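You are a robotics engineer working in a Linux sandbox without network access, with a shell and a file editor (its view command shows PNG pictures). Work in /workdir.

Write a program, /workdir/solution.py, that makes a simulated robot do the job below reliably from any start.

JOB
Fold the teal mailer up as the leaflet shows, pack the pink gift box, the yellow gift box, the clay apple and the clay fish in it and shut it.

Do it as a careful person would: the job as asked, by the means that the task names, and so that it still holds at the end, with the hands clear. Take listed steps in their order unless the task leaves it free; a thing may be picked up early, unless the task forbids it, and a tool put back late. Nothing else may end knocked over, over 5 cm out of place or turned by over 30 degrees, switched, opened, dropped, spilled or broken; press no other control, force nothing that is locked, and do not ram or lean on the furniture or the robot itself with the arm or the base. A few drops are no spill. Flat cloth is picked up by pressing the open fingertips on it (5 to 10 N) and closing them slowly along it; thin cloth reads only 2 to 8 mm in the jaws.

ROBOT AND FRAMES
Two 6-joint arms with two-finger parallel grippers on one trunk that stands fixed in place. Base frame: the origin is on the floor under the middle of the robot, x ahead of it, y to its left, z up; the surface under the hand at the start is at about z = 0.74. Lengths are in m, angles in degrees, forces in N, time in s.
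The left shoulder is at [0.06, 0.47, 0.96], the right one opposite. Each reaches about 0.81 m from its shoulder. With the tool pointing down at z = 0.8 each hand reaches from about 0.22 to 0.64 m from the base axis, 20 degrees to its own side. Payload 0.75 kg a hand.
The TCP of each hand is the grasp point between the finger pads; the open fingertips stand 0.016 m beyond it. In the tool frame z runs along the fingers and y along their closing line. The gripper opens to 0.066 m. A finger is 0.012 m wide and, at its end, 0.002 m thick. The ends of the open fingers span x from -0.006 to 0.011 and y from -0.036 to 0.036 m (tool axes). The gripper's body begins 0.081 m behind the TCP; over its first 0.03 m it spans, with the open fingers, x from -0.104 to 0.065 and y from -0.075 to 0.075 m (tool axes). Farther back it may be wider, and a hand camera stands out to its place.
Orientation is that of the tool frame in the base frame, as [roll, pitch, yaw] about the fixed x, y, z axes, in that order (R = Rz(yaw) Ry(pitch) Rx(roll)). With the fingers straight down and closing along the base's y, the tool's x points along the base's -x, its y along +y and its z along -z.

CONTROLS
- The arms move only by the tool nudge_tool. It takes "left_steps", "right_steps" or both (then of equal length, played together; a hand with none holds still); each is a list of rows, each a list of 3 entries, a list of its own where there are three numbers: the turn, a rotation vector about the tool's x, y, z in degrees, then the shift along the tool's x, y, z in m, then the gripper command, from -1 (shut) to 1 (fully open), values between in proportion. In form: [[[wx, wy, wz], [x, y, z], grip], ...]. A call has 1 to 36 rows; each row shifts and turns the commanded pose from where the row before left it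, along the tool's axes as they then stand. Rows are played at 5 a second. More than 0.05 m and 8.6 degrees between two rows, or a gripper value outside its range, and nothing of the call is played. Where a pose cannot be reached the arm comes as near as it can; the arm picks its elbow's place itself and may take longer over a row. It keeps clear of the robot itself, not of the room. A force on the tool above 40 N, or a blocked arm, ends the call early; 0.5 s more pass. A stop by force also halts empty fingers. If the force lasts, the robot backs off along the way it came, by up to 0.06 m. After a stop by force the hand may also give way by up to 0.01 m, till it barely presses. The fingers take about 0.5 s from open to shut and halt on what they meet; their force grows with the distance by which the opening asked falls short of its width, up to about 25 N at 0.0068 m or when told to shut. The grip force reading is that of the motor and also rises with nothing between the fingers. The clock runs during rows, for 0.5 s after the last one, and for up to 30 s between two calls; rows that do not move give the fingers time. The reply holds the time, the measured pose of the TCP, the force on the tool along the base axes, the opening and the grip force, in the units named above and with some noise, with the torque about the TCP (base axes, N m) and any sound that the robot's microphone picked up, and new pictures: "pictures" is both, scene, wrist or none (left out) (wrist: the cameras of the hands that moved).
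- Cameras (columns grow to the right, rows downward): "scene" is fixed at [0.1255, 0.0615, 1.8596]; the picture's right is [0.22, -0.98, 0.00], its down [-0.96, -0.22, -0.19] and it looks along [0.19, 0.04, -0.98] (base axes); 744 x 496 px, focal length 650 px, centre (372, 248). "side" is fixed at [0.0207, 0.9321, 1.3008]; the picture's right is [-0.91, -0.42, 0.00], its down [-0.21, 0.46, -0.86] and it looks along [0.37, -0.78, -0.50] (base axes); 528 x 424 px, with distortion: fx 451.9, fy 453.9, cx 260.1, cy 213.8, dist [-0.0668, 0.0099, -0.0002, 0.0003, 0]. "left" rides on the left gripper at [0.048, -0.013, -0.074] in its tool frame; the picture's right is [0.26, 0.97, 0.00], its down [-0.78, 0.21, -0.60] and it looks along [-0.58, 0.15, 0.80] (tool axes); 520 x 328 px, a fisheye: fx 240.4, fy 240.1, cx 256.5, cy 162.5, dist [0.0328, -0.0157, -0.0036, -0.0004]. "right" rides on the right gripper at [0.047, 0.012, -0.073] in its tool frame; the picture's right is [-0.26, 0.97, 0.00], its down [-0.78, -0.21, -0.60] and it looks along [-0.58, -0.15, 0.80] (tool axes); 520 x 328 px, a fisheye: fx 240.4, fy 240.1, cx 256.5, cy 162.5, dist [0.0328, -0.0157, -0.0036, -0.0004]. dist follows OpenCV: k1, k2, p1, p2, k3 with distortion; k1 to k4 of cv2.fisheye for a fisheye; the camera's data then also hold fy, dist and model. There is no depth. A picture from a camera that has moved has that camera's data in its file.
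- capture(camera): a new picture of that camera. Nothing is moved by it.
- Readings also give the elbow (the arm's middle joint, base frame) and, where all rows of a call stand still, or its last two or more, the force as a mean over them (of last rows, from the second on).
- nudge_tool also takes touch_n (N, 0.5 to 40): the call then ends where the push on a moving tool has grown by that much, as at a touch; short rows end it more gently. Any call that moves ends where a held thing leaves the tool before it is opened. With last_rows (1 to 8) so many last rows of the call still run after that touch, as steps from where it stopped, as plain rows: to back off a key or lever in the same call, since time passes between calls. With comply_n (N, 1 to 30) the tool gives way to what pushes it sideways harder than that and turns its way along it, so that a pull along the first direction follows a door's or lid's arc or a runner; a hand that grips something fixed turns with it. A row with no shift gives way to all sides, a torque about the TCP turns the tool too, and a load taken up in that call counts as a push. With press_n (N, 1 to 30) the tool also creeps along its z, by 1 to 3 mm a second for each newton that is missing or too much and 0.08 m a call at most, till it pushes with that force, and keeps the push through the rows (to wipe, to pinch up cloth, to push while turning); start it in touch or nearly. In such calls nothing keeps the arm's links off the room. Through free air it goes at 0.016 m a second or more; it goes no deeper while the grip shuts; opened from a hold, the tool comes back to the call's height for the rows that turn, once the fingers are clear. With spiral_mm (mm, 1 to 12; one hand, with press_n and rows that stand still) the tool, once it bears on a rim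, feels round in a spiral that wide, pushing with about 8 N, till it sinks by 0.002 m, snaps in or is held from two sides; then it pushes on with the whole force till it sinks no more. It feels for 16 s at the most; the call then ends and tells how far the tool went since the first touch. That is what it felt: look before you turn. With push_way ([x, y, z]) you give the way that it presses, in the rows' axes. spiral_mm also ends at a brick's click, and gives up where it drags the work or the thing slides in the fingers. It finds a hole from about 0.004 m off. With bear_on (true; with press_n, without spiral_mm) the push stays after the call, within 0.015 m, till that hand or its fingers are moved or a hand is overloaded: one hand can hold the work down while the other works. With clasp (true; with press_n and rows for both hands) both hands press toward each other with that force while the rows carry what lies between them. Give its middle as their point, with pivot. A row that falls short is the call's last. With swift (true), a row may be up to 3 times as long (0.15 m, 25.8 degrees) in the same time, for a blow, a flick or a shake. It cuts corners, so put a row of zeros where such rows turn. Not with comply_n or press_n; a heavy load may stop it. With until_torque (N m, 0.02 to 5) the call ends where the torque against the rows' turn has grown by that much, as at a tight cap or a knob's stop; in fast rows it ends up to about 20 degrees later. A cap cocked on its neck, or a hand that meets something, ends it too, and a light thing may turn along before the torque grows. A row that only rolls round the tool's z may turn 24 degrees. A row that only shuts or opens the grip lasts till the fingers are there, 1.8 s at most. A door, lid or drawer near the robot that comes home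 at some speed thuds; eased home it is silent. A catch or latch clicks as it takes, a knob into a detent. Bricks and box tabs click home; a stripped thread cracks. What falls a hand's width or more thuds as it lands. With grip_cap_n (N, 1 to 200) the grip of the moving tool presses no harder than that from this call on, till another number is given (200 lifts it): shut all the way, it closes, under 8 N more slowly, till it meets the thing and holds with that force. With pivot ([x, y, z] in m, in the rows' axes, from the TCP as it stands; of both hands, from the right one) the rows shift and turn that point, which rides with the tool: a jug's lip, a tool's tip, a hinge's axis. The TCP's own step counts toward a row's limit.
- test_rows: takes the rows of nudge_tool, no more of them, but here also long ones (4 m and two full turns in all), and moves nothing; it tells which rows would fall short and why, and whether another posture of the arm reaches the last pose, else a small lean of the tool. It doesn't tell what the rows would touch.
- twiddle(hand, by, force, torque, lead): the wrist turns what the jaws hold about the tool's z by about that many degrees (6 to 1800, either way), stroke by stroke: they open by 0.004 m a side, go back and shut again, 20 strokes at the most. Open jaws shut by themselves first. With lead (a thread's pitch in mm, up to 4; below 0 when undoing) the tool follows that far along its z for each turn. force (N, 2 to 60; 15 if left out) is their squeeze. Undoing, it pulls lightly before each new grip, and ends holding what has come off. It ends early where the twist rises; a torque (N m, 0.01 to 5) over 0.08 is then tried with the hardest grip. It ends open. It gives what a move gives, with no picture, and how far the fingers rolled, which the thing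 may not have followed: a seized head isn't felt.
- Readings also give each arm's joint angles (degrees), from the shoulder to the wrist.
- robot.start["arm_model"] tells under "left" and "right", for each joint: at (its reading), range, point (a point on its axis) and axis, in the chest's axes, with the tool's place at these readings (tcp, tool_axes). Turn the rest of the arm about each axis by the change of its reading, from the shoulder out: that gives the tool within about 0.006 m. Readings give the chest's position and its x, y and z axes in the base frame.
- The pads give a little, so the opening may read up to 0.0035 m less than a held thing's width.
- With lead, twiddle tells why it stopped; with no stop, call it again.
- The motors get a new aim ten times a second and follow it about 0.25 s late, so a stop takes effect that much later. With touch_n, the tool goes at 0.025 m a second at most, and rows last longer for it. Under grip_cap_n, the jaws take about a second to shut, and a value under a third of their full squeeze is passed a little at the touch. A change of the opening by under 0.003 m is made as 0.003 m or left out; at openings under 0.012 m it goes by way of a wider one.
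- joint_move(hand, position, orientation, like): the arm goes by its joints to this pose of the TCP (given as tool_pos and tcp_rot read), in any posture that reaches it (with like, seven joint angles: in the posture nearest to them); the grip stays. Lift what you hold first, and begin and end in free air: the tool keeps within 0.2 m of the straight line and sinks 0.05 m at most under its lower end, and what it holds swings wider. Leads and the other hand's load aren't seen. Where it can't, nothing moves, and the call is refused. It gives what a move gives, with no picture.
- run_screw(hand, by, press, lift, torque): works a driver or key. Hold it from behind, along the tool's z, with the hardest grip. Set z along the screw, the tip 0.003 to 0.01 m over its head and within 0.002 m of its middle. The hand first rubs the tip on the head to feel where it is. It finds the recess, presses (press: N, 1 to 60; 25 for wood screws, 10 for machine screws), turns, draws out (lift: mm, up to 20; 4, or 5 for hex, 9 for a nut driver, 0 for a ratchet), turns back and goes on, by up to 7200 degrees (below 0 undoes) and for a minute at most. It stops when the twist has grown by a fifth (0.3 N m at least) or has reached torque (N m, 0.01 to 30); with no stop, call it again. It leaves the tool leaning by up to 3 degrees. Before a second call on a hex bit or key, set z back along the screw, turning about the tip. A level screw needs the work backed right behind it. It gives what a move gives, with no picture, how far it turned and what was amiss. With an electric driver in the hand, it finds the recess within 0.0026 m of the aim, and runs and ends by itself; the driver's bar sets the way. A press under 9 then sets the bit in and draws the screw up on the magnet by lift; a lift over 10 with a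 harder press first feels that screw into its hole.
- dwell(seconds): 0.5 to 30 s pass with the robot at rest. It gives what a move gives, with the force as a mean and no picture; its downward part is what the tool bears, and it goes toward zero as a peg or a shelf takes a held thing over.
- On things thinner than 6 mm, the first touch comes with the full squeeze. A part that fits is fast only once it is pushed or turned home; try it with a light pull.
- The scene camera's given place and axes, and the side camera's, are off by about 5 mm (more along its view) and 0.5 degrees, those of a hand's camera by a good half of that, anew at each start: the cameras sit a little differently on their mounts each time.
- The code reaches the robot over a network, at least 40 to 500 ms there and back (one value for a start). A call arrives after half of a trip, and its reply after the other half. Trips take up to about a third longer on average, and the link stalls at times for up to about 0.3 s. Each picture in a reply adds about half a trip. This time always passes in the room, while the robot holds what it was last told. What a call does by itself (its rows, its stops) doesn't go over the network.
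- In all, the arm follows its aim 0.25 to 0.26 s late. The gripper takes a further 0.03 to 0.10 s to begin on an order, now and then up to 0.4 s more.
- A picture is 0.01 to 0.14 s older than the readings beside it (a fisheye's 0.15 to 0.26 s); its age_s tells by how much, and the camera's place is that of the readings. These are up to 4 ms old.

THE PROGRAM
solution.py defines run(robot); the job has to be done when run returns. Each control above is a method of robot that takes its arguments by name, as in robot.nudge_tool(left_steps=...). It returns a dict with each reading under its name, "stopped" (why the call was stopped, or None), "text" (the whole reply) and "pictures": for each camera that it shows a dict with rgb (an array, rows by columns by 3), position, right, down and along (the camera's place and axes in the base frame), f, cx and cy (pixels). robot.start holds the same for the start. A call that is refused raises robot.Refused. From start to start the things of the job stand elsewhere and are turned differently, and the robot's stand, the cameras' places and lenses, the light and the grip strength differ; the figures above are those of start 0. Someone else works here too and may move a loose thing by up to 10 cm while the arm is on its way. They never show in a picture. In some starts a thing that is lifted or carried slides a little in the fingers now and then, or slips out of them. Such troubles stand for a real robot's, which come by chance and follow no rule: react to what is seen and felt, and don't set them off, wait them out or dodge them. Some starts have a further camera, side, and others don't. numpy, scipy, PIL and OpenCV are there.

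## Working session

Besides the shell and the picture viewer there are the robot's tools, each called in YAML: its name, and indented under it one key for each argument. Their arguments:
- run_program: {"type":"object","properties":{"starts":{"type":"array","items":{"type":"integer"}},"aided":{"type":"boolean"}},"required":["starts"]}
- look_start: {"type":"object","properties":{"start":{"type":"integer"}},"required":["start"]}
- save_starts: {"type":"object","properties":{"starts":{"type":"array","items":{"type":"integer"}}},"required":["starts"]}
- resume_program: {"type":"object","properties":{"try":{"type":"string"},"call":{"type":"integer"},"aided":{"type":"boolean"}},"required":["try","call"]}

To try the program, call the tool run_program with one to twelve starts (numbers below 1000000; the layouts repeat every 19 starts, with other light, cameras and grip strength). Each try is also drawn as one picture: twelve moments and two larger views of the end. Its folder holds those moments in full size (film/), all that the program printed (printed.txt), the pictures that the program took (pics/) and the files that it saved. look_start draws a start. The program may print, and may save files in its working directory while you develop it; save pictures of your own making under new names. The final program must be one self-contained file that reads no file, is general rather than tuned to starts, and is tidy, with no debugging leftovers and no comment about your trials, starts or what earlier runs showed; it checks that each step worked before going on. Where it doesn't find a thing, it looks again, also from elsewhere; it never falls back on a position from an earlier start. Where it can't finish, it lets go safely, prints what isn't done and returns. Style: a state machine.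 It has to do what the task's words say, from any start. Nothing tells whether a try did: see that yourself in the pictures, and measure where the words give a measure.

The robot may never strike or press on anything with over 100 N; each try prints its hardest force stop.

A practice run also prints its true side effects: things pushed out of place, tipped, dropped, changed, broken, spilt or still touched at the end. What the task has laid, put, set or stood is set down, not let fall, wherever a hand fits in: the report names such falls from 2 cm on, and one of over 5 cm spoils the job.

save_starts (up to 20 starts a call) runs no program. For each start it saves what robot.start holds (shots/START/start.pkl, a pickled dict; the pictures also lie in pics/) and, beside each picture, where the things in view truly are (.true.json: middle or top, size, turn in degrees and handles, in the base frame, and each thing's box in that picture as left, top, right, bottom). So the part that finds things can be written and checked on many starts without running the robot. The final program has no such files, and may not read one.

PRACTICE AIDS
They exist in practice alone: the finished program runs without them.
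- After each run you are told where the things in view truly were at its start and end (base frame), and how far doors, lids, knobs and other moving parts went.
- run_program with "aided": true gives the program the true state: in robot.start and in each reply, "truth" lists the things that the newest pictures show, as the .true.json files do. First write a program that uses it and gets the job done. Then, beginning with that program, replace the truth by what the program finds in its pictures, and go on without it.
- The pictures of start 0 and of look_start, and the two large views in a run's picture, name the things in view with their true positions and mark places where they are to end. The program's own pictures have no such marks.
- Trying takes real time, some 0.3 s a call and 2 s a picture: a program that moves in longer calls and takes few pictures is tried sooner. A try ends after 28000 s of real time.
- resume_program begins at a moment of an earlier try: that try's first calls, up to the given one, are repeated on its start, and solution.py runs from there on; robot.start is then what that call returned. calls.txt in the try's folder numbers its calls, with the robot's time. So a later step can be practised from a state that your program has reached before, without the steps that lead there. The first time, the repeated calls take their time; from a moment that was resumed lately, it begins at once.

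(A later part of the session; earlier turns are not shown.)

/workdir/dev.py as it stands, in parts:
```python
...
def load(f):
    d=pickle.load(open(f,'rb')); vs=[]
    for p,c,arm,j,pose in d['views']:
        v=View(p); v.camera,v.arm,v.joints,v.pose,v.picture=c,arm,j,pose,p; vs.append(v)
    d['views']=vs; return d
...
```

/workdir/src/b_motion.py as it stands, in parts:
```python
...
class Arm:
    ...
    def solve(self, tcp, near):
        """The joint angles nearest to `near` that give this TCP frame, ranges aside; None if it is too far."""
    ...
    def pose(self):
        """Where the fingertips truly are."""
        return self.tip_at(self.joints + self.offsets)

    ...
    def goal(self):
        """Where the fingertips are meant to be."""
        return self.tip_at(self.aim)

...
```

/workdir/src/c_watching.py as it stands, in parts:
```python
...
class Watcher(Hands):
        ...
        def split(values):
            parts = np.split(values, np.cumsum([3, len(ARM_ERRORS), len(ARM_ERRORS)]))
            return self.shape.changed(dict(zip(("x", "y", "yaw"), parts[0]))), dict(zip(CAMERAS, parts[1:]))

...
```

```bash
cd /workdir && cat dev.py; cat mk bk sm st sv
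```

```text
"""dev harness: loads src/*.py into one namespace, logs, keeps state for resume, reads truth"""
import glob,pickle,json,os,copy,sys
for _f in sorted(glob.glob('/workdir/src/*.py')): exec(compile(open(_f).read(),_f,'exec'))
from scipy.optimize import least_squares
A=np.array
CAL={5:{1:[.7,.42,-.12,-1.87,-.49,4.99],-1:[-2.34,-.83,.86,6.52,.29,5.32]},14:{1:[.07,.43,-.49,-1.85,2.13,-1.78],-1:[.76,-.36,.29,-.91,-1.2,-.97]}}
def pname(n):
    n=n.replace('teal mailer ','')
    for a,b in((' wall top',' top'),(' wall',''),('lid wing','wing'),(' flap','')): n=n.replace(a,b)
    return n
def ab(k): return {'base':'B','front':'F','back':'K','lid':'L','tuck':'T'}.get(k) or ''.join(w[0] for w in k.split())
class Spy:
    """wraps the robot: counts calls, keeps the truth"""
    def __init__(s,robot,n=0,T=None):
        s.r=robot; s.n=n; s.T=T or {}; s.start=robot.start; s.Refused=getattr(robot,'Refused',Exception); s.see(robot.start)
    def see(s,r):
        if r.get('truth'): s.fresh=set()
        for t in r.get('truth',[]): k=pname(t['name']); s.T[k]=t; s.fresh.add(k)
    fresh=set()
    def __getattr__(s,k):
        f=getattr(s.r,k)
        def g(**a):
            r=f(**a); s.last=r; s.n+=1; s.see(r); return r
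        return g
    def folds(s): return {k:t['now'] for k,t in s.T.items() if 'now' in t}
    def frame(s):
        m=s.T['teal mailer']; return Frame.on_table(m['centre'][0]*1e3,m['centre'][1]*1e3,m['yaw'])
def hand_parts(w):
    box=lambda x,y,z:A([[a,b,c] for a in x for b in y for c in z],float); P={}
    for s in(1,-1):
        y=w/2
        P['fin%+d'%s]=np.vstack([box((-3.5,8.5),(s*y,s*(y+2)),(16,)),box((-23,28),(s*y,s*(y+25)),(-50,-60))])
        P['root%+d'%s]=box((-18,20),(s*(y+2),s*(y+22)),(-60,-81))
    P['rail']=box((-32,22),(-75,75),(-81,-90)); P['rail2']=box((-32,-10),(-75,75),(-90,-111)); P['body']=box((-30,25),(-25,25),(-90,-135))
    P['d405']=box((-21,21),(-21,21),(-23,0))@about_y(25).T+[-82.5,0,-104]; P['mount']=box((-70,-30),(-15,15),(-110,-130))
    P['fish']=box((36,65),(-25,25),(-68,-95)); P['wrist']=box((-28,28),(-32,32),(-135,-215))
    return {k:p-TIP for k,p in P.items()}
from scipy.spatial import ConvexHull
def _grid(P,ds=3.):
    o=P.outline; lo,hi=o.min(0),o.max(0); g=np.stack(np.meshgrid(np.arange(lo[0],hi[0],ds*2),np.arange(lo[1],hi[1],ds*2)),-1).reshape(-1,2)
    g=g[[cv2.pointPolygonTest(o[:,:2].astype(np.float32),tuple(map(float,p)),False)>=0 for p in g]]
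    e=np.vstack([a+(b-a)*np.linspace(0,1,int(np.linalg.norm(b-a)/ds)+2)[:,None] for a,b in zip(o,np.roll(o,1,0))])
    return np.vstack([np.c_[g,np.full(len(g),1.5)],e])
GRID={k:_grid(P) for k,P in PANELS.items()}
_H={}
def hulls(w):
    w=round(w)
    if w not in _H:
        o={}
        for k,p in hand_parts(w).items():
            h=ConvexHull(p); E={tuple(sorted((s[i],s[j]))) for s in h.simplices for i,j in((0,1),(1,2),(0,2))}
            o[k]=(h.equations,np.vstack([p[a]+(p[b]-p[a])*np.linspace(0,1,9)[:,None] for a,b in E]))
        _H[w]=o
    return _H[w]
def clear(pose,w,folds,other=None,lim=8,table=True):
    """clearances under lim of a hand (tip frame in the mailer frame) to panels, table, other hand"""
    F=panel_frames(folds); out={}
    for k,(eq,pts) in hulls(w).items():
        if table: out[k,'table']=pose(pts)[:,2].min()
        for n in PANELS: out[k,ab(n)]=(pose.local(F[n](GRID[n]))@eq[:,:3].T+eq[:,3]).max(1).min()-1.5
        if other:
            for n,(_,p2) in hulls(other[1]).items(): out[k,'O'+n]=(pose.local(other[0](p2))@eq[:,:3].T+eq[:,3]).max(1).min()
    return ' '.join('%s/%s:%.0f'%(a,b,d) for (a,b),d in sorted(out.items(),key=lambda x:x[1]) if d<lim)
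# ---- path-wide clearance check (dry runs)
G4={k:_grid(P,4.) for k,P in PANELS.items()}; _E={}
def eqs(w):
    w=round(w)
    if w not in _E:
        H=hulls(w); E=[np.unique(e.round(4),axis=0) for e,_ in H.values()]
        _E[w]=(list(H),np.vstack(E),np.cumsum([0]+[len(e) for e in E[:-1]]),[p for _,p in H.values()])
    return _E[w]
def gaps(pose,w,P):
    """(parts x) least distance and index of the nearest point"""
    names,E,idx,_=eqs(w); L=pose.local(P); m=np.flatnonzero((np.abs(L[:,0]+20)<125)&(np.abs(L[:,1])<110)&(L[:,2]<35))
    if not len(m): return np.full(len(names),35.),np.zeros(len(names),int)
    d=np.maximum.reduceat(L[m]@E[:,:3].T+E[:,3],idx,axis=1); return np.minimum(d.min(0),35),m[d.argmin(0)]
def sweep(s,rows,M,fo0,fo1,lim=7,flim=0):
    n=len(next(iter(rows.values()))); worst={}; I=M.inverse()
    def note(k,d,i):
        if d<worst.get(k,(1e9,))[0]: worst[k]=(d,i)
    for i in range(n):
        t=i/max(n-1,1); F=panel_frames({k:fo0.get(k,0)+(fo1.get(k,0)-fo0.get(k,0))*t for k in {*fo0,*fo1}})
        P=np.vstack([F[k](G4[k]) for k in PANELS]); who=np.concatenate([[ab(k)]*len(G4[k]) for k in PANELS])
        st={k:(rows[k][i] if k in rows else (a.aim,a.grip)) for k,a in s.arms.items()}
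        pose={k:I@s.arms[k].tip_at(st[k][0]) for k in st}; W={k:(st[k][1]+1)*33 for k in st}
        for k in st:
            h='R' if k>0 else 'L'; names,_,_,pts=eqs(W[k]); d,j=gaps(pose[k],W[k],P)
            for nm,x,y,p in zip(names,d,j,pts):
                note((h,nm,who[y]),x-1.5,i); w=M(pose[k](p))
                if not nm.startswith('fin'): note((h,nm,'table'),w[:,2].min()-TABLE,i)
                note((h,nm,'stand'),np.maximum(w[:,0]-180,w[:,2]-833).min()-8,i)
            pt=I(s.arms[k].chain(st[k][0])[1]); seg=pt[2]+(pt[3]-pt[2])*np.linspace(0,1,12)[:,None]
            note((h,'forearm','card'),np.linalg.norm(P[::5,None]-seg,axis=2).min()-45,i)
            m=np.ptp(s.arms[k].range,axis=1)/2-np.abs(st[k][0]-s.arms[k].range.mean(1)); note((h,'joint',str(m.argmin())),m.min()-1,i)
        d,_=gaps(pose[1],W[1],pose[-1](np.vstack(eqs(W[-1])[3])))
        for nm,x in zip(eqs(W[1])[0],d): note(('R',nm,'hand'),x-3,i)
        cp={k:s.arms[k].command_for(st[k][0],0,rows[k][i][2] if k in rows else s.arms[k].push)@Frame(TIP) for k in st}
        d,_=gaps(cp[1],W[1],cp[-1](np.vstack(eqs(W[-1])[3])))
        for nm,x in zip(eqs(W[1])[0],d): note(('CMD',nm,'hand'),x-15,i)
        for k in st:
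            for nm,p in zip(eqs(W[k])[0],eqs(W[k])[3]): w=cp[k](p); note(('CMD%+d'%k,nm,'stand'),np.maximum(w[:,0]-180,w[:,2]-833).min()-15,i)
    return ' '.join('%s.%s/%s:%.0f@%d'%(*k,d,i) for k,(d,i) in sorted(worst.items(),key=lambda x:x[1][0]) if d<(flim if k[1].startswith('fin') and k[2] not in('hand','stand') else lim))+' [%d]'%n

V=vec
def harness(Base):
    class X(Base):
        """the real program, logged, with its state kept for resuming and the truth beside its estimates"""
        snap=None; dry=False
        def __init__(s,robot,resume=None):
            s.hist={}; s.f=open('log.txt','w',buffering=1)
            if resume:
                H=pickle.load(open(glob.glob('/workdir/runs/%s*/hist.pkl'%resume[0])[0],'rb')); T,d=pickle.loads(H[resume[1]])
                s.hist={k:v for k,v in H.items() if k<=resume[1]}; s.adrift=False; s.held=None; s.lag={1:11.,-1:11.}; s.__dict__.update(d); s.robot=Spy(robot,resume[1],T); s.reply=robot.start
            else: Base.__init__(s,Spy(robot))
        def log(s,*a): print(*a,file=sys.stdout if s.dry else s.f)
        def save(s):
            if s.dry: return
            s.hist[s.robot.n]=pickle.dumps((s.robot.T,{k:v for k,v in s.__dict__.items() if k not in('robot','hist','f','reply','snap') and not callable(v) or k=='shape'}))
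            pickle.dump(s.hist,open('hist.pkl','wb'))
        def tag(s):
            f=sys._getframe(2)
            while f.f_code.co_name in('go','act','squeeze','both','aside','glance','look','move','wait','hold_down','let_go','play'): f=f.f_back
            return '%s:%d'%(f.f_code.co_name[:10],f.f_lineno)
        def angles(s):
            T=s.robot.T
            if 'teal mailer' not in T: return ''
            m=T['teal mailer']
            return 'M%s y%d t%d '%(np.round(A(m['centre'])*1e3).astype(int).tolist(),m['yaw'],m['tilt'])+' '.join('%s=%.0f'%(ab(k),t['now']) for k,t in sorted(T.items()) if k in s.robot.fresh and abs(t.get('now',0))>0.7)
        def move(s,F,ways,fo=None,**kw):
            tag=s.tag()
            if s.dry:
                rows=s.trace(F,ways,**{k:v for k,v in kw.items() if k in('step','swing','by_joints')}); s.rows=getattr(s,'rows',0)+len(next(iter(rows.values())))+4
                if s.shape: print(tag,sweep(s,rows,s.mailer,s.folds,s.folds),*[rows[k][-1][0].round().astype(int).tolist() for k in rows])
                for k,r in rows.items(): TRACE.extend((tag,k,q,g) for q,g,_ in r)
                return Base.move(s,F,ways,**kw)
            ok=Base.move(s,F,ways,**kw); s.save(); o='%d %s'%(s.robot.n,tag)
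            for k in ways:
                a=s.arms[k]; p=F.local(a.pose.origin)
                o+=' %s%s e%s F%s w%.0f'%('R' if k>0 else 'L',p.round().astype(int).tolist(),(p-F.local(a.goal.origin)).round().astype(int).tolist(),(a.force@F.axes).round().astype(int).tolist(),a.width)
            ex=[l[:200] for l in s.reply['text'].split('\n') if not l.startswith(('time','left_','right_','chest','stops so')) and 'joints allow' not in l]
            if s.snap:
                fr=set(); reply=s.reply
                for c in s.snap.split(): s.robot.capture(camera=c); fr|=s.robot.fresh; s.save()
                s.robot.fresh=fr; o+=' | '+s.angles()
            s.log(o.replace(', ',','),ex or '','' if ok else 'STOPPED'); return ok
        def wait(s,t):
            if not s.dry: Base.wait(s,t); s.save()
        def play(s,c,**k):
            if not s.dry: return Base.play(s,c,**k)
            for a in s.arms.values(): a.joints=a.aim-a.offsets
            return True
        def view(s,camera):
            if s.dry: return None
            v=Base.view(s,camera); v.picture=s.robot.last['pictures'][camera]; v.fresh=set(s.robot.fresh); v.start=v.pose; s.save(); return v
        def dump(s,kind,views,**k):
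            pickle.dump(dict(T=s.robot.T,fresh=set().union(*[v.fresh for v in views]),views=[(v.picture,v.camera,v.arm,v.joints,v.start) for v in views],**k),open('%s%03d.pkl'%(kind,s.robot.n),'wb'))
        def calibrate(s,views):
            s.dump('cal',views,shape=s.shape); g=Base.calibrate(s,views); s.save()
            s.log(s.robot.n,'CAL good %.2f'%g,s.mailer.origin.round(1),round(s.mailer.yaw,1),s.angles(),*[e.round(1).tolist() for e in s.errors.values()]); return g
        def locate(s,views,ranges=None):
            s.assume({k:v[1] for k,v in (ranges or {}).items()})
            if s.dry: return
            before=s.shape; Base.locate(s,views,ranges); s.dump('look',views,shape=before,ranges=ranges); s.save()
            s.robot.fresh=set().union(*[v.fresh for v in views])
            s.log(s.robot.n,'LOOK',s.tag(),'%.0f %.0f %.1f'%(*s.mailer.origin[:2],s.mailer.yaw),' '.join('%s=%.0f'%(ab(k),a) for k,a in sorted(s.folds.items()) if abs(a)>1.5),'mis%.2f'%max(v.misfit(s.shape) for v in views),'\n      TRUE',s.angles(),'t=%.0f'%s.reply['time'])
        def next_state(s):
            st=Base.next_state(s); s.save(); s.log(s.robot.n,'=====',st,'t=%.0f'%s.reply.get('time',0))
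            return None if st and s.until(st) else st
        def recover(s,*a):
            s.log('RECOVER'); return Base.recover(s,*a)
        def found(s,name,at):
            t=s.robot.T.get(name); s.log(s.robot.n,'FOUND',name,at and (at.place[:2].round().tolist(),round(at.heading)),t and (np.round(A(t['centre'])*1e3).tolist(),round(t['yaw'])),*(['uv',s.mailer.local(at.place)[:2].round().tolist()] if at and len(s.latched)==2 else [])); return Base.found(s,name,at)
        def until(s,st): return False
    return X
TRACE=[]
class DryBot:
    def __init__(s,i=14): s.start=pickle.load(open('/workdir/shots/%d/start.pkl'%i,'rb'))
    def __getattr__(s,k): return lambda **a:{}
def dryjob(Base,x=378,y=0,yaw=-90,i=14,**folds):
    os.makedirs('/tmp/dry',exist_ok=True); os.chdir('/tmp/dry')
    d=harness(Base)(DryBot(i)); d.dry=True; d.shape=Shape(Frame.on_table(x,y,yaw),folds); return d
def load(f):
    d=pickle.load(open(f,'rb')); vs=[]
    for p,c,arm,j,pose in d['views']:
        v=View(p); v.camera,v.arm,v.joints,v.pose,v.picture=c,arm,j,pose,p; vs.append(v)
    d['views']=vs; return d
MID={'front':(0,-88.3),'back':(0,88.6),'lid':(0,175.7),'tuck':(0,259.5)}
for _s,_n in SIDES.items(): MID.update({_n+' outer':(_s*122.7,0),_n+' top':(_s*155.6,0),_n+' inner':(_s*188.3,0),_n+' wing':(_s*107,177),_n+' front ear':(_s*117,-87.5),_n+' back ear':(_s*117,87.5)})
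def true_flat(T):
    K=[k for k in MID if k in T and abs(T[k]['now'])<1]; m=T['teal mailer']; P=A([(*MID[k],0) for k in K]); Q=A([T[k]['centre'][:2] for k in K])*1e3
    r=least_squares(lambda x:np.r_[(Frame.on_table(*x)(P)[:,:2]-Q).ravel(),2*(x[:2]-A(m['centre'][:2])*1e3)],[m['centre'][0]*1e3,m['centre'][1]*1e3,m['yaw']],loss='soft_l1'); return r.x,r.fun.std()
from PIL import Image
def pic(f):
    p=json.load(open(f[:-4]+'.json')); p['rgb']=A(Image.open(f).convert('RGB')); return p
def guard(d):
    import traceback,builtins
    globals()['print']=lambda *a,**k: builtins.print(*a,**k) if k else d.log('PRINT',*a)
    try: d.run()
    except Exception: d.log(traceback.format_exc()[-700:])
#!/bin/bash
# builds the single-file solution.py from src
cd /workdir; python3 - <<'P'
import glob,re
s='\n\n\n'.join(open(f).read().strip('\n') for f in sorted(glob.glob('src/*.py')))+'\n'
open('solution.py','w').write(s); compile(s,'solution.py','exec'); print(len(s.split('\n')),'lines')
P
#!/bin/bash
# keeps a copy of src under the number of the next run
n=$(( 10#$(ls /workdir/runs | tail -1 | cut -c1-3) + 1 )); mkdir -p /workdir/bak/$n; cp /workdir/src/*.py /workdir/dev.py /workdir/bak/$n/; echo "next run $n"
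#!/bin/bash
# sm run: one short summary per start (states with times, troubles, last look)
for r in $(ls -d /workdir/runs/${1}*); do echo "# $(basename $r)"; grep -aE "=====|PRINT|Trouble|Error" $r/log.txt | sed -E "s/<[^>]*>//; s/[(),']//g; s/ ===== /:/; s/ t=[0-9]+//; s/ gift box//; s/clay //; s/slide_blank */slide/; s/; the commanded.*//; s/the readings are from after the stop//" | cut -c1-150 | tr '\n' ' ' | sed -E 's/ +/ /g'; echo; grep -aE "LOOK|TRUE" $r/log.txt | tail -2 | sed -E 's/ [lr][bf]e=(89|90)//g; s/ [lr][iot]=(88|89|90|91)//g; s/ +/ /g' | cut -c1-150; done
#!/bin/bash
# st run [pattern]: states, looks and troubles of a run
for r in $(ls -d /workdir/runs/${1}*); do echo "# $(basename $r)"; grep -aE "=====|LOOK|TRUE|RECOVER|PRINT|FOUND|STOPPED|Trouble|Error|File|click|CAL" $r/log.txt | sed -E "s/<dev.Frame[^>]*>//; s/[(),']//g; s/ =====/ ==/; s/ \[-?[0-9]+\.[0-9] -?[0-9]+\.[0-9] -?[0-9]+\.[0-9] -?[0-9].*//; s/LOOK [a-z_]*:[0-9]*/SEE/; s/ +TRUE/   T/; s/ t0 / /; s/ 74[0-9]\]/]/" | awk -v from=${2:-0} '/^[0-9]/{on=($1>=from)} on' | cut -c1-${3:-170}; done
#!/bin/bash
# sv run [n]: last lines of a side-wall log, short
r=$(ls -d /workdir/runs/${1}* | tail -1); tail -${2:-30} $r/log.txt | sed -E "s/ rw=-?[0-9]+| lw=-?[0-9]+| t0//g; s/,74[0-9]\]/]/; s/\['heard: /[/; s/; the commanded pose[^]]*//" | cut -c1-${3:-185}
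```

```bash
cd /workdir && cat t14.py t15.py; for s in 0 1; do echo "# $s"; grep -aE "^[0-9]+ (survey|gauge|seek|[a-z_]*:[0-9]+)" runs/081_start$s/log.txt | head -12 | cut -c1-170; done; head -c 1500 runs/081_start0/calls.txt
```

```text
from dev import *
import sys,re
run=glob.glob('/workdir/runs/%s*'%sys.argv[1])[0]
H=pickle.load(open(run+'/hist.pkl','rb'))
np.set_printoptions(precision=1,suppress=True,linewidth=200)
last={1:-99,-1:-99}
for n in sorted(H):
    T,d=pickle.loads(H[n])
    for s,a in d['arms'].items():
        if np.any(a.push) or n<last[s]+int(sys.argv[2]): continue
        p=a.pose.origin
        if p[2]<TABLE+90 or abs(p[1])>260: continue
        q=a.solve(a.command,a.joints)
        if q is None: continue
        last[s]=n
        if s==int(sys.argv[3]): print(n,s,p.round(),'dq',a.joints-q,'dp',a.reading.origin-a.command.origin)
from dev import *
H=pickle.load(open(glob.glob('/workdir/runs/079*')[0]+'/hist.pkl','rb'))
np.set_printoptions(precision=1,suppress=True,linewidth=200)
S={n:pickle.loads(v)[1]['arms'] for n,v in H.items()}
for n0,n1,pre in((302,363,299),(384,498,381)):
  for s in(1,-1):
    a=S[n0][s]; print('start',s,'dq',a.joints-a.solve(a.command,a.joints),'before',S[pre][s].joints-a.solve(a.command,a.joints))
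    for name,X in(('same',Frame()),('measured',a.reading@a.command.inverse()),('pre',S[pre][s].reading@a.command.inverse())):
        D=[];prev=None
        for n in sorted(S):
            b=S[n][s]
            if n0<n<=n1 and not np.any(b.push) and b.pose.origin[2]>TABLE+60 and (prev is None or np.abs(b.joints-prev).max()>1):
                q=b.solve(X@b.command,b.joints); prev=b.joints
                if q is not None and abs(b.joints[4])>25: D.append(b.joints-q)
        print('  ',name,len(D),np.mean(D,0).round(2).tolist(),np.std(D,0).round(2).tolist())
for s in(1,-1):
    D=[];prev=None
    for n in sorted(S):
        b=S[n][s]
        if n<284 and not np.any(b.push) and b.pose.origin[2]>TABLE+60 and (prev is None or np.abs(b.joints-prev).max()>1):
            q=b.solve(b.command,b.joints); prev=b.joints
            if q is not None and abs(b.joints[4])>25: D.append(b.joints-q)
    print('early',len(D),np.mean(D,0).round(2).tolist(),np.std(D,0).round(2).tolist())
# 0
1 survey:63 R[478,310,240] e[-2,0,0] F[0,1,1] w66 L[-479,311,243] e[1,1,3] F[1,1,0] w66  
5 gauge:101 R[202,-11,222] e[2,-1,-8] F[3,-3,-2] w66 L[-202,-10,224] e[-2,0,-6] F[1,2,-1] w66  
8 gauge:101 R[252,1,104] e[2,1,-6] F[-1,4,-2] w66 L[-252,0,105] e[-2,0,-5] F[0,2,-2] w66  
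11 gauge:101 R[165,39,110] e[5,-1,-10] F[3,-3,-1] w66 L[-163,39,113] e[-3,-1,-7] F[-1,-2,-2] w66  
14 gauge:101 R[161,-38,132] e[1,2,-8] F[-6,4,0] w66 L[-162,-39,137] e[-2,1,-3] F[0,0,-1] w66  
17 gauge:101 R[143,-59,101] e[3,1,-9] F[-2,1,-2] w66 L[-143,-60,107] e[-3,0,-3] F[-1,0,-1] w66  
20 gauge:101 R[237,84,142] e[2,-1,-8] F[1,-5,0] w66 L[-236,84,143] e[-1,-1,-7] F[0,-2,-2] w66  
23 gauge:101 R[242,-27,176] e[2,3,-4] F[-2,2,0] w66 L[-241,-30,177] e[-1,0,-3] F[0,2,-2] w66  
27 seek:143 R[481,310,241] e[1,0,1] F[0,-1,1] w66 L[-481,309,239] e[-1,-1,-1] F[0,-2,0] w66  
29 hover:89 R[339,-323,119] e[-2,-3,-6] F[-3,-2,-2] w66  
30 hover:90 R[341,-322,67] e[-1,-2,-3] F[0,0,-2] w66  
32 pick:105 R[340,-320,11] e[-1,-2,-3] F[1,0,-4] w66  
# 1
1 survey:63 R[479,311,240] e[-1,1,0] F[0,2,1] w66 L[-479,311,242] e[1,1,2] F[0,-2,1] w66  
5 gauge:101 R[201,-10,224] e[1,0,-6] F[0,0,-2] w66 L[-201,-11,223] e[-1,-1,-7] F[1,-1,-2] w66  
8 gauge:101 R[251,0,106] e[1,0,-4] F[-1,2,-3] w66 L[-251,-1,107] e[-1,-1,-3] F[0,1,0] w66  
11 gauge:101 R[164,40,113] e[4,0,-7] F[1,0,-1] w66 L[-163,38,113] e[-3,-2,-7] F[-1,0,0] w66  
14 gauge:101 R[161,-38,136] e[1,2,-4] F[-3,3,1] w66 L[-162,-39,137] e[-2,1,-3] F[-1,0,-1] w66  
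17 gauge:101 R[142,-58,107] e[2,2,-3] F[-1,0,-1] w66 L[-141,-58,108] e[-1,2,-2] F[4,3,0] w66  
20 gauge:101 R[236,84,144] e[1,-1,-6] F[0,1,-1] w66 L[-236,83,144] e[-1,-2,-6] F[0,0,0] w66  
23 gauge:101 R[241,-28,178] e[1,2,-2] F[-1,2,-1] w66 L[-241,-28,179] e[-1,2,-1] F[0,1,0] w66  
27 seek:143 R[479,309,240] e[-1,-1,0] F[-1,-2,0] w66 L[-480,309,241] e[0,-1,1] F[0,0,1] w66  
29 hover:89 L[302,339,123] e[0,1,-2] F[4,-1,-2] w66  
30 hover:90 L[300,339,69] e[-1,0,-1] F[2,-2,-4] w66  
32 pick:105 L[302,339,13] e[-1,2,-1] F[2,-1,-2] w66  
1 4.6 s nudge_tool
2 5.7 s joint_move
3 6.8 s joint_move
4 7.3 s capture
5 12.4 s nudge_tool
6 12.8 s capture
7 13.4 s capture
8 19.7 s nudge_tool
9 20.1 s capture
10 20.7 s capture
11 26.2 s nudge_tool
12 26.7 s capture
13 27.3 s capture
14 32.6 s nudge_tool
15 33.1 s capture
16 33.7 s capture
17 38.2 s nudge_tool
18 38.7 s capture
19 39.2 s capture
20 47.0 s nudge_tool
21 47.4 s capture
22 48.0 s capture
23 51.2 s nudge_tool
24 51.5 s capture
25 52.1 s capture
26 52.8 s capture
27 58.7 s nudge_tool
28 59.1 s capture
29 62.2 s nudge_tool
30 64.2 s nudge_tool
31 64.5 s capture
32 67.5 s nudge_tool
33 69.5 s nudge_tool
34 73.6 s nudge_tool
35 75.9 s nudge_tool
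36 78.3 s nudge_tool
37 80.1 s nudge_tool
38 82.4 s nudge_tool
39 85.1 s nudge_tool
40 87.8 s nudge_tool
41 88.2 s capture
42 91.7 s nudge_tool
43 93.6 s nudge_tool
44 94.0 s capture
45 96.9 s nudge_tool
46 98.8 s nudge_tool
47 102.3 s nudge_tool
48 104.7 s nudge_tool
49 108.4 s nudge_tool
50 110.1 s nudge_tool
51 112.7 s nudge_tool
52 115.0 s nudge_tool
53 117.7 s nudge_tool
54 118.1 s capture
55 124.0 s nudge_tool
56 126.3 s nudge_tool
57 128.5 s nudge_tool
58 130.7 s nudge_tool
59 133.1 s nudge_tool
60 135.3 s nudge_tool
61 137.6 s nudge_tool
62 139.7 s nudge_tool
63 143.8 s nudge_tool
64 145.0 s joint_move
65 146.1 s joint_move
66 146.4 s capture
67 147.0 s capture
68 147.6 s capture
69 152.3 s nudge_tool
70 154.6 s nudge_tool
71 157.1 s nudge_tool
72 165.3 s nudge_tool
73 169.4 s nudge_tool
74 172.2 s nudge_tool
75 
```

```bash
cd /workdir && cat > t19.py <<'E'
from dev import *
import sys,re
np.set_printoptions(precision=1,suppress=True,linewidth=200)
for run in sorted(glob.glob('/workdir/runs/%s*'%sys.argv[1])):
    H=pickle.load(open(run+'/hist.pkl','rb')); calls={int(l.split()[0]):l.split()[3] for l in open(run+'/calls.txt') if l.split()[0].isdigit() and len(l.split())>3}
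    print(run); 
    for n in sorted(calls):
        if calls[n]=='joint_move' and calls[n-1]!='joint_move': print('   realign',n)
        if n not in H or calls[n]!='nudge_tool': continue
        k=n+1
        while calls.get(k)=='joint_move': k+=1
        if calls.get(k)!='capture' or calls.get(k+1)!='capture' or calls.get(k+2)!='capture': continue
        T,d=pickle.loads(H[n]); o=''
        for s,a in d['arms'].items():
            q=a.solve(a.command,a.joints)
            o+=' | dq %s dp %s'%((a.joints-q-SAG).round(1).tolist(),(a.pose.origin-a.goal.origin).round().astype(int).tolist())
        print(n,o.replace(', ',' '))
E
python3 t19.py 081_start0; python3 t19.py 081_start1
```

```text
/workdir/runs/081_start0
   realign 2
23  | dq [-0.3 0.7 -0.4 -0.6 -0.1 0.3] dp [3 -2 -4] | dq [0.0 0.2 0.1 -0.3 -0.4 0.3] dp [0 1 -3]
63  | dq [0.1 -0.8 0.4 0.4 -0.1 -0.2] dp [-1 0 4] | dq [0.1 -0.5 0.3 -0.1 -0.2 -0.4] dp [-1 0 1]
   realign 64
75  | dq [-0.1 0.6 -0.5 -0.1 0.1 -0.3] dp [2 -1 -1] | dq [0.1 0.3 0.2 0.2 -0.2 -0.4] dp [-1 0 -3]
92  | dq [0.0 0.7 -0.4 -0.1 -0.3 -0.4] dp [3 0 -3] | dq [-0.0 0.2 0.4 -0.1 -0.3 -0.1] dp [-1 1 -4]
110  | dq [0.1 0.3 -0.2 -0.1 -0.1 -0.3] dp [1 0 -2] | dq [-0.1 0.4 -0.3 -0.2 -0.0 0.2] dp [2 1 -2]
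127  | dq [-0.3 0.6 -0.4 -0.1 0.1 -0.6] dp [2 -2 -2] | dq [0.0 0.4 0.0 -0.2 -0.3 0.1] dp [0 1 -3]
136  | dq [-0.1 0.5 -0.1 0.0 -0.0 -0.5] dp [1 -1 -3] | dq [0.1 0.2 -0.1 -0.2 0.0 -0.2] dp [0 0 -1]
154  | dq [-0.1 0.4 -0.4 -0.1 -0.0 -0.1] dp [2 0 -1] | dq [-0.1 0.3 0.1 -0.1 -0.3 -0.1] dp [1 1 -3]
171  | dq [-0.1 0.8 0.0 0.3 -0.4 -0.3] dp [1 0 -5] | dq [-0.3 0.3 0.3 -0.4 -0.2 -0.2] dp [-1 3 -4]
196  | dq [-0.1 0.5 0.1 0.3 -0.2 -0.6] dp [1 0 -3] | dq [-0.1 0.4 0.2 0.2 -0.3 -0.4] dp [0 1 -3]
221  | dq [0.1 0.5 0.0 0.2 -0.3 -0.6] dp [0 0 -3] | dq [-0.3 0.1 0.1 -0.5 0.1 0.4] dp [0 3 -2]
239  | dq [-0.2 -0.4 0.2 0.6 0.4 -0.4] dp [-1 0 3] | dq [-0.0 -0.4 0.2 -0.1 -0.1 -0.9] dp [-1 1 1]
   realign 240
259  | dq [-0.0 -0.5 0.1 0.6 0.2 -0.4] dp [0 1 4] | dq [-0.2 -0.7 0.7 0.1 -0.1 -1.1] dp [-2 2 1]
   realign 260
279  | dq [-0.1 -0.4 0.3 0.8 0.1 -0.7] dp [-1 1 3] | dq [-0.2 -0.5 0.2 -0.2 0.4 -0.9] dp [-1 1 2]
   realign 280
/workdir/runs/081_start1
   realign 2
23  | dq [-0.0 0.3 -0.3 -0.6 -0.3 0.5] dp [2 -1 -2] | dq [0.0 0.1 -0.1 -0.3 -0.4 0.5] dp [2 1 -1]
86  | dq [0.1 -0.1 -0.1 -0.4 -0.1 0.1] dp [0 -1 0] | dq [0.2 0.3 -0.3 -0.6 -0.1 0.5] dp [0 0 -2]
103  | dq [0.0 0.4 -0.4 -0.4 -0.1 0.3] dp [1 -1 -2] | dq [-0.1 0.6 -0.3 -0.3 -0.1 0.1] dp [2 1 -4]
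121  | dq [0.1 0.3 -0.3 -0.4 -0.2 0.4] dp [1 0 -1] | dq [0.1 0.7 -0.3 -0.4 -0.2 0.6] dp [1 0 -5]
137  | dq [-0.0 -0.4 0.4 0.5 -0.5 -0.6] dp [0 0 1] | dq [0.1 -0.7 0.2 0.7 0.1 -0.3] dp [-1 -2 6]
   realign 138
148  | dq [0.3 -0.0 -0.3 -0.3 -0.1 0.2] dp [1 1 0] | dq [-0.1 0.1 -0.0 -0.1 -0.2 -0.1] dp [1 1 -1]
164  | dq [0.0 -0.2 0.0 0.1 -0.3 -0.6] dp [1 0 1] | dq [0.1 -0.5 0.5 1.1 -0.3 -0.9] dp [0 -2 3]
   realign 165
183  | dq [0.1 0.2 -0.2 -0.2 -0.1 0.5] dp [0 0 -1] | dq [-0.2 0.1 -0.2 -0.0 -0.0 0.2] dp [2 0 0]
192  | dq [0.4 0.1 0.0 -0.4 -0.2 0.7] dp [-2 1 -2] | dq [0.2 -0.2 0.0 0.3 -0.3 -0.3] dp [0 -2 1]
210  | dq [0.0 0.2 -0.1 -0.3 -0.5 0.5] dp [1 -1 -2] | dq [-0.1 -0.1 -0.1 0.2 -0.1 -0.0] dp [2 0 1]
227  | dq [0.2 0.6 -0.4 -0.5 -0.1 0.9] dp [1 0 -3] | dq [0.0 0.1 -0.2 0.2 -0.1 0.0] dp [2 -1 1]
252  | dq [0.1 0.5 0.0 -0.2 -0.4 0.2] dp [0 0 -4] | dq [-0.0 -0.0 -0.1 0.4 -0.4 -0.2] dp [2 -1 1]
276  | dq [0.1 0.5 -0.2 -0.4 -0.4 0.7] dp [1 0 -3] | dq [0.1 0.3 -0.2 0.4 -0.6 -0.3] dp [3 -1 -1]
302  | dq [-0.0 0.3 -0.2 -0.3 -0.2 0.3] dp [1 -1 -2] | dq [0.1 0.5 -0.4 0.4 -0.5 -0.3] dp [3 -1 -1]
338  | dq [0.0 0.3 -0.5 -0.4 -0.1 0.6] dp [2 0 -1] | dq [0.2 0.2 -0.4 0.2 -0.5 -0.3] dp [3 -2 0]
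360  | dq [0.1 0.1 -0.4 -0.7 -0.2 1.1] dp [2 0 0] | dq [0.4 0.4 -0.5 0.5 -0.5 0.0] dp [4 -3 0]
386  | dq [-0.1 0.4 -0.7 -0.8 0.0 0.9] dp [3 -2 -1] | dq [0.2 -0.0 -0.1 0.2 -0.7 0.1] dp [3 -1 0]
   realign 418
422  | dq [-0.4 -0.0 -0.1 -0.2 -0.1 0.1] dp [2 -2 0] | dq [0.2 0.1 0.0 0.2 -0.7 -0.1] dp [2 -1 -1]
441  | dq [-0.2 0.4 0.0 -0.2 0.1 -0.0] dp [0 -1 -3] | dq [0.3 0.0 0.2 0.1 -0.5 -0.1] dp [0 -1 -1]
460  | dq [-0.2 -0.1 0.3 -0.4 0.2 0.3] dp [-2 -2 -2] | dq [0.4 -0.1 0.2 -0.2 -0.4 0.2] dp [-1 -1 -1]
479  | dq [-0.1 -0.2 0.1 -0.4 -0.2 0.3] dp [0 -2 0] | dq [0.3 -0.3 0.2 -0.5 -0.4 0.2] dp [-1 0 -1]
498  | dq [-0.1 -0.3 0.2 -0.6 -0.0 0.4] dp [-1 -2 0] | dq [0.3 -0.7 0.2 -0.2 -0.7 0.2] dp [0 0 2]
538  | dq [-0.3 -0.6 0.4 -0.1 -0.4 0.3] dp [1 -3 1] | dq [-0.0 -0.1 0.1 0.0 -0.6 -0.4] dp [2 1 0]
570  | dq [-0.4 -0.1 0.3 -0.1 -0.2 0.1] dp [1 -3 -1] | dq [-0.1 -0.2 0.4 0.0 -0.6 -0.3] dp [1 2 -1]
   realign 589
596  | dq [0.2 -0.5 -0.2 -0.5 -0.3 0.4] dp [1 0 3] | dq [-0.1 0.1 0.4 0.3 -0.4 -0.1] dp [0 1 -2]
```

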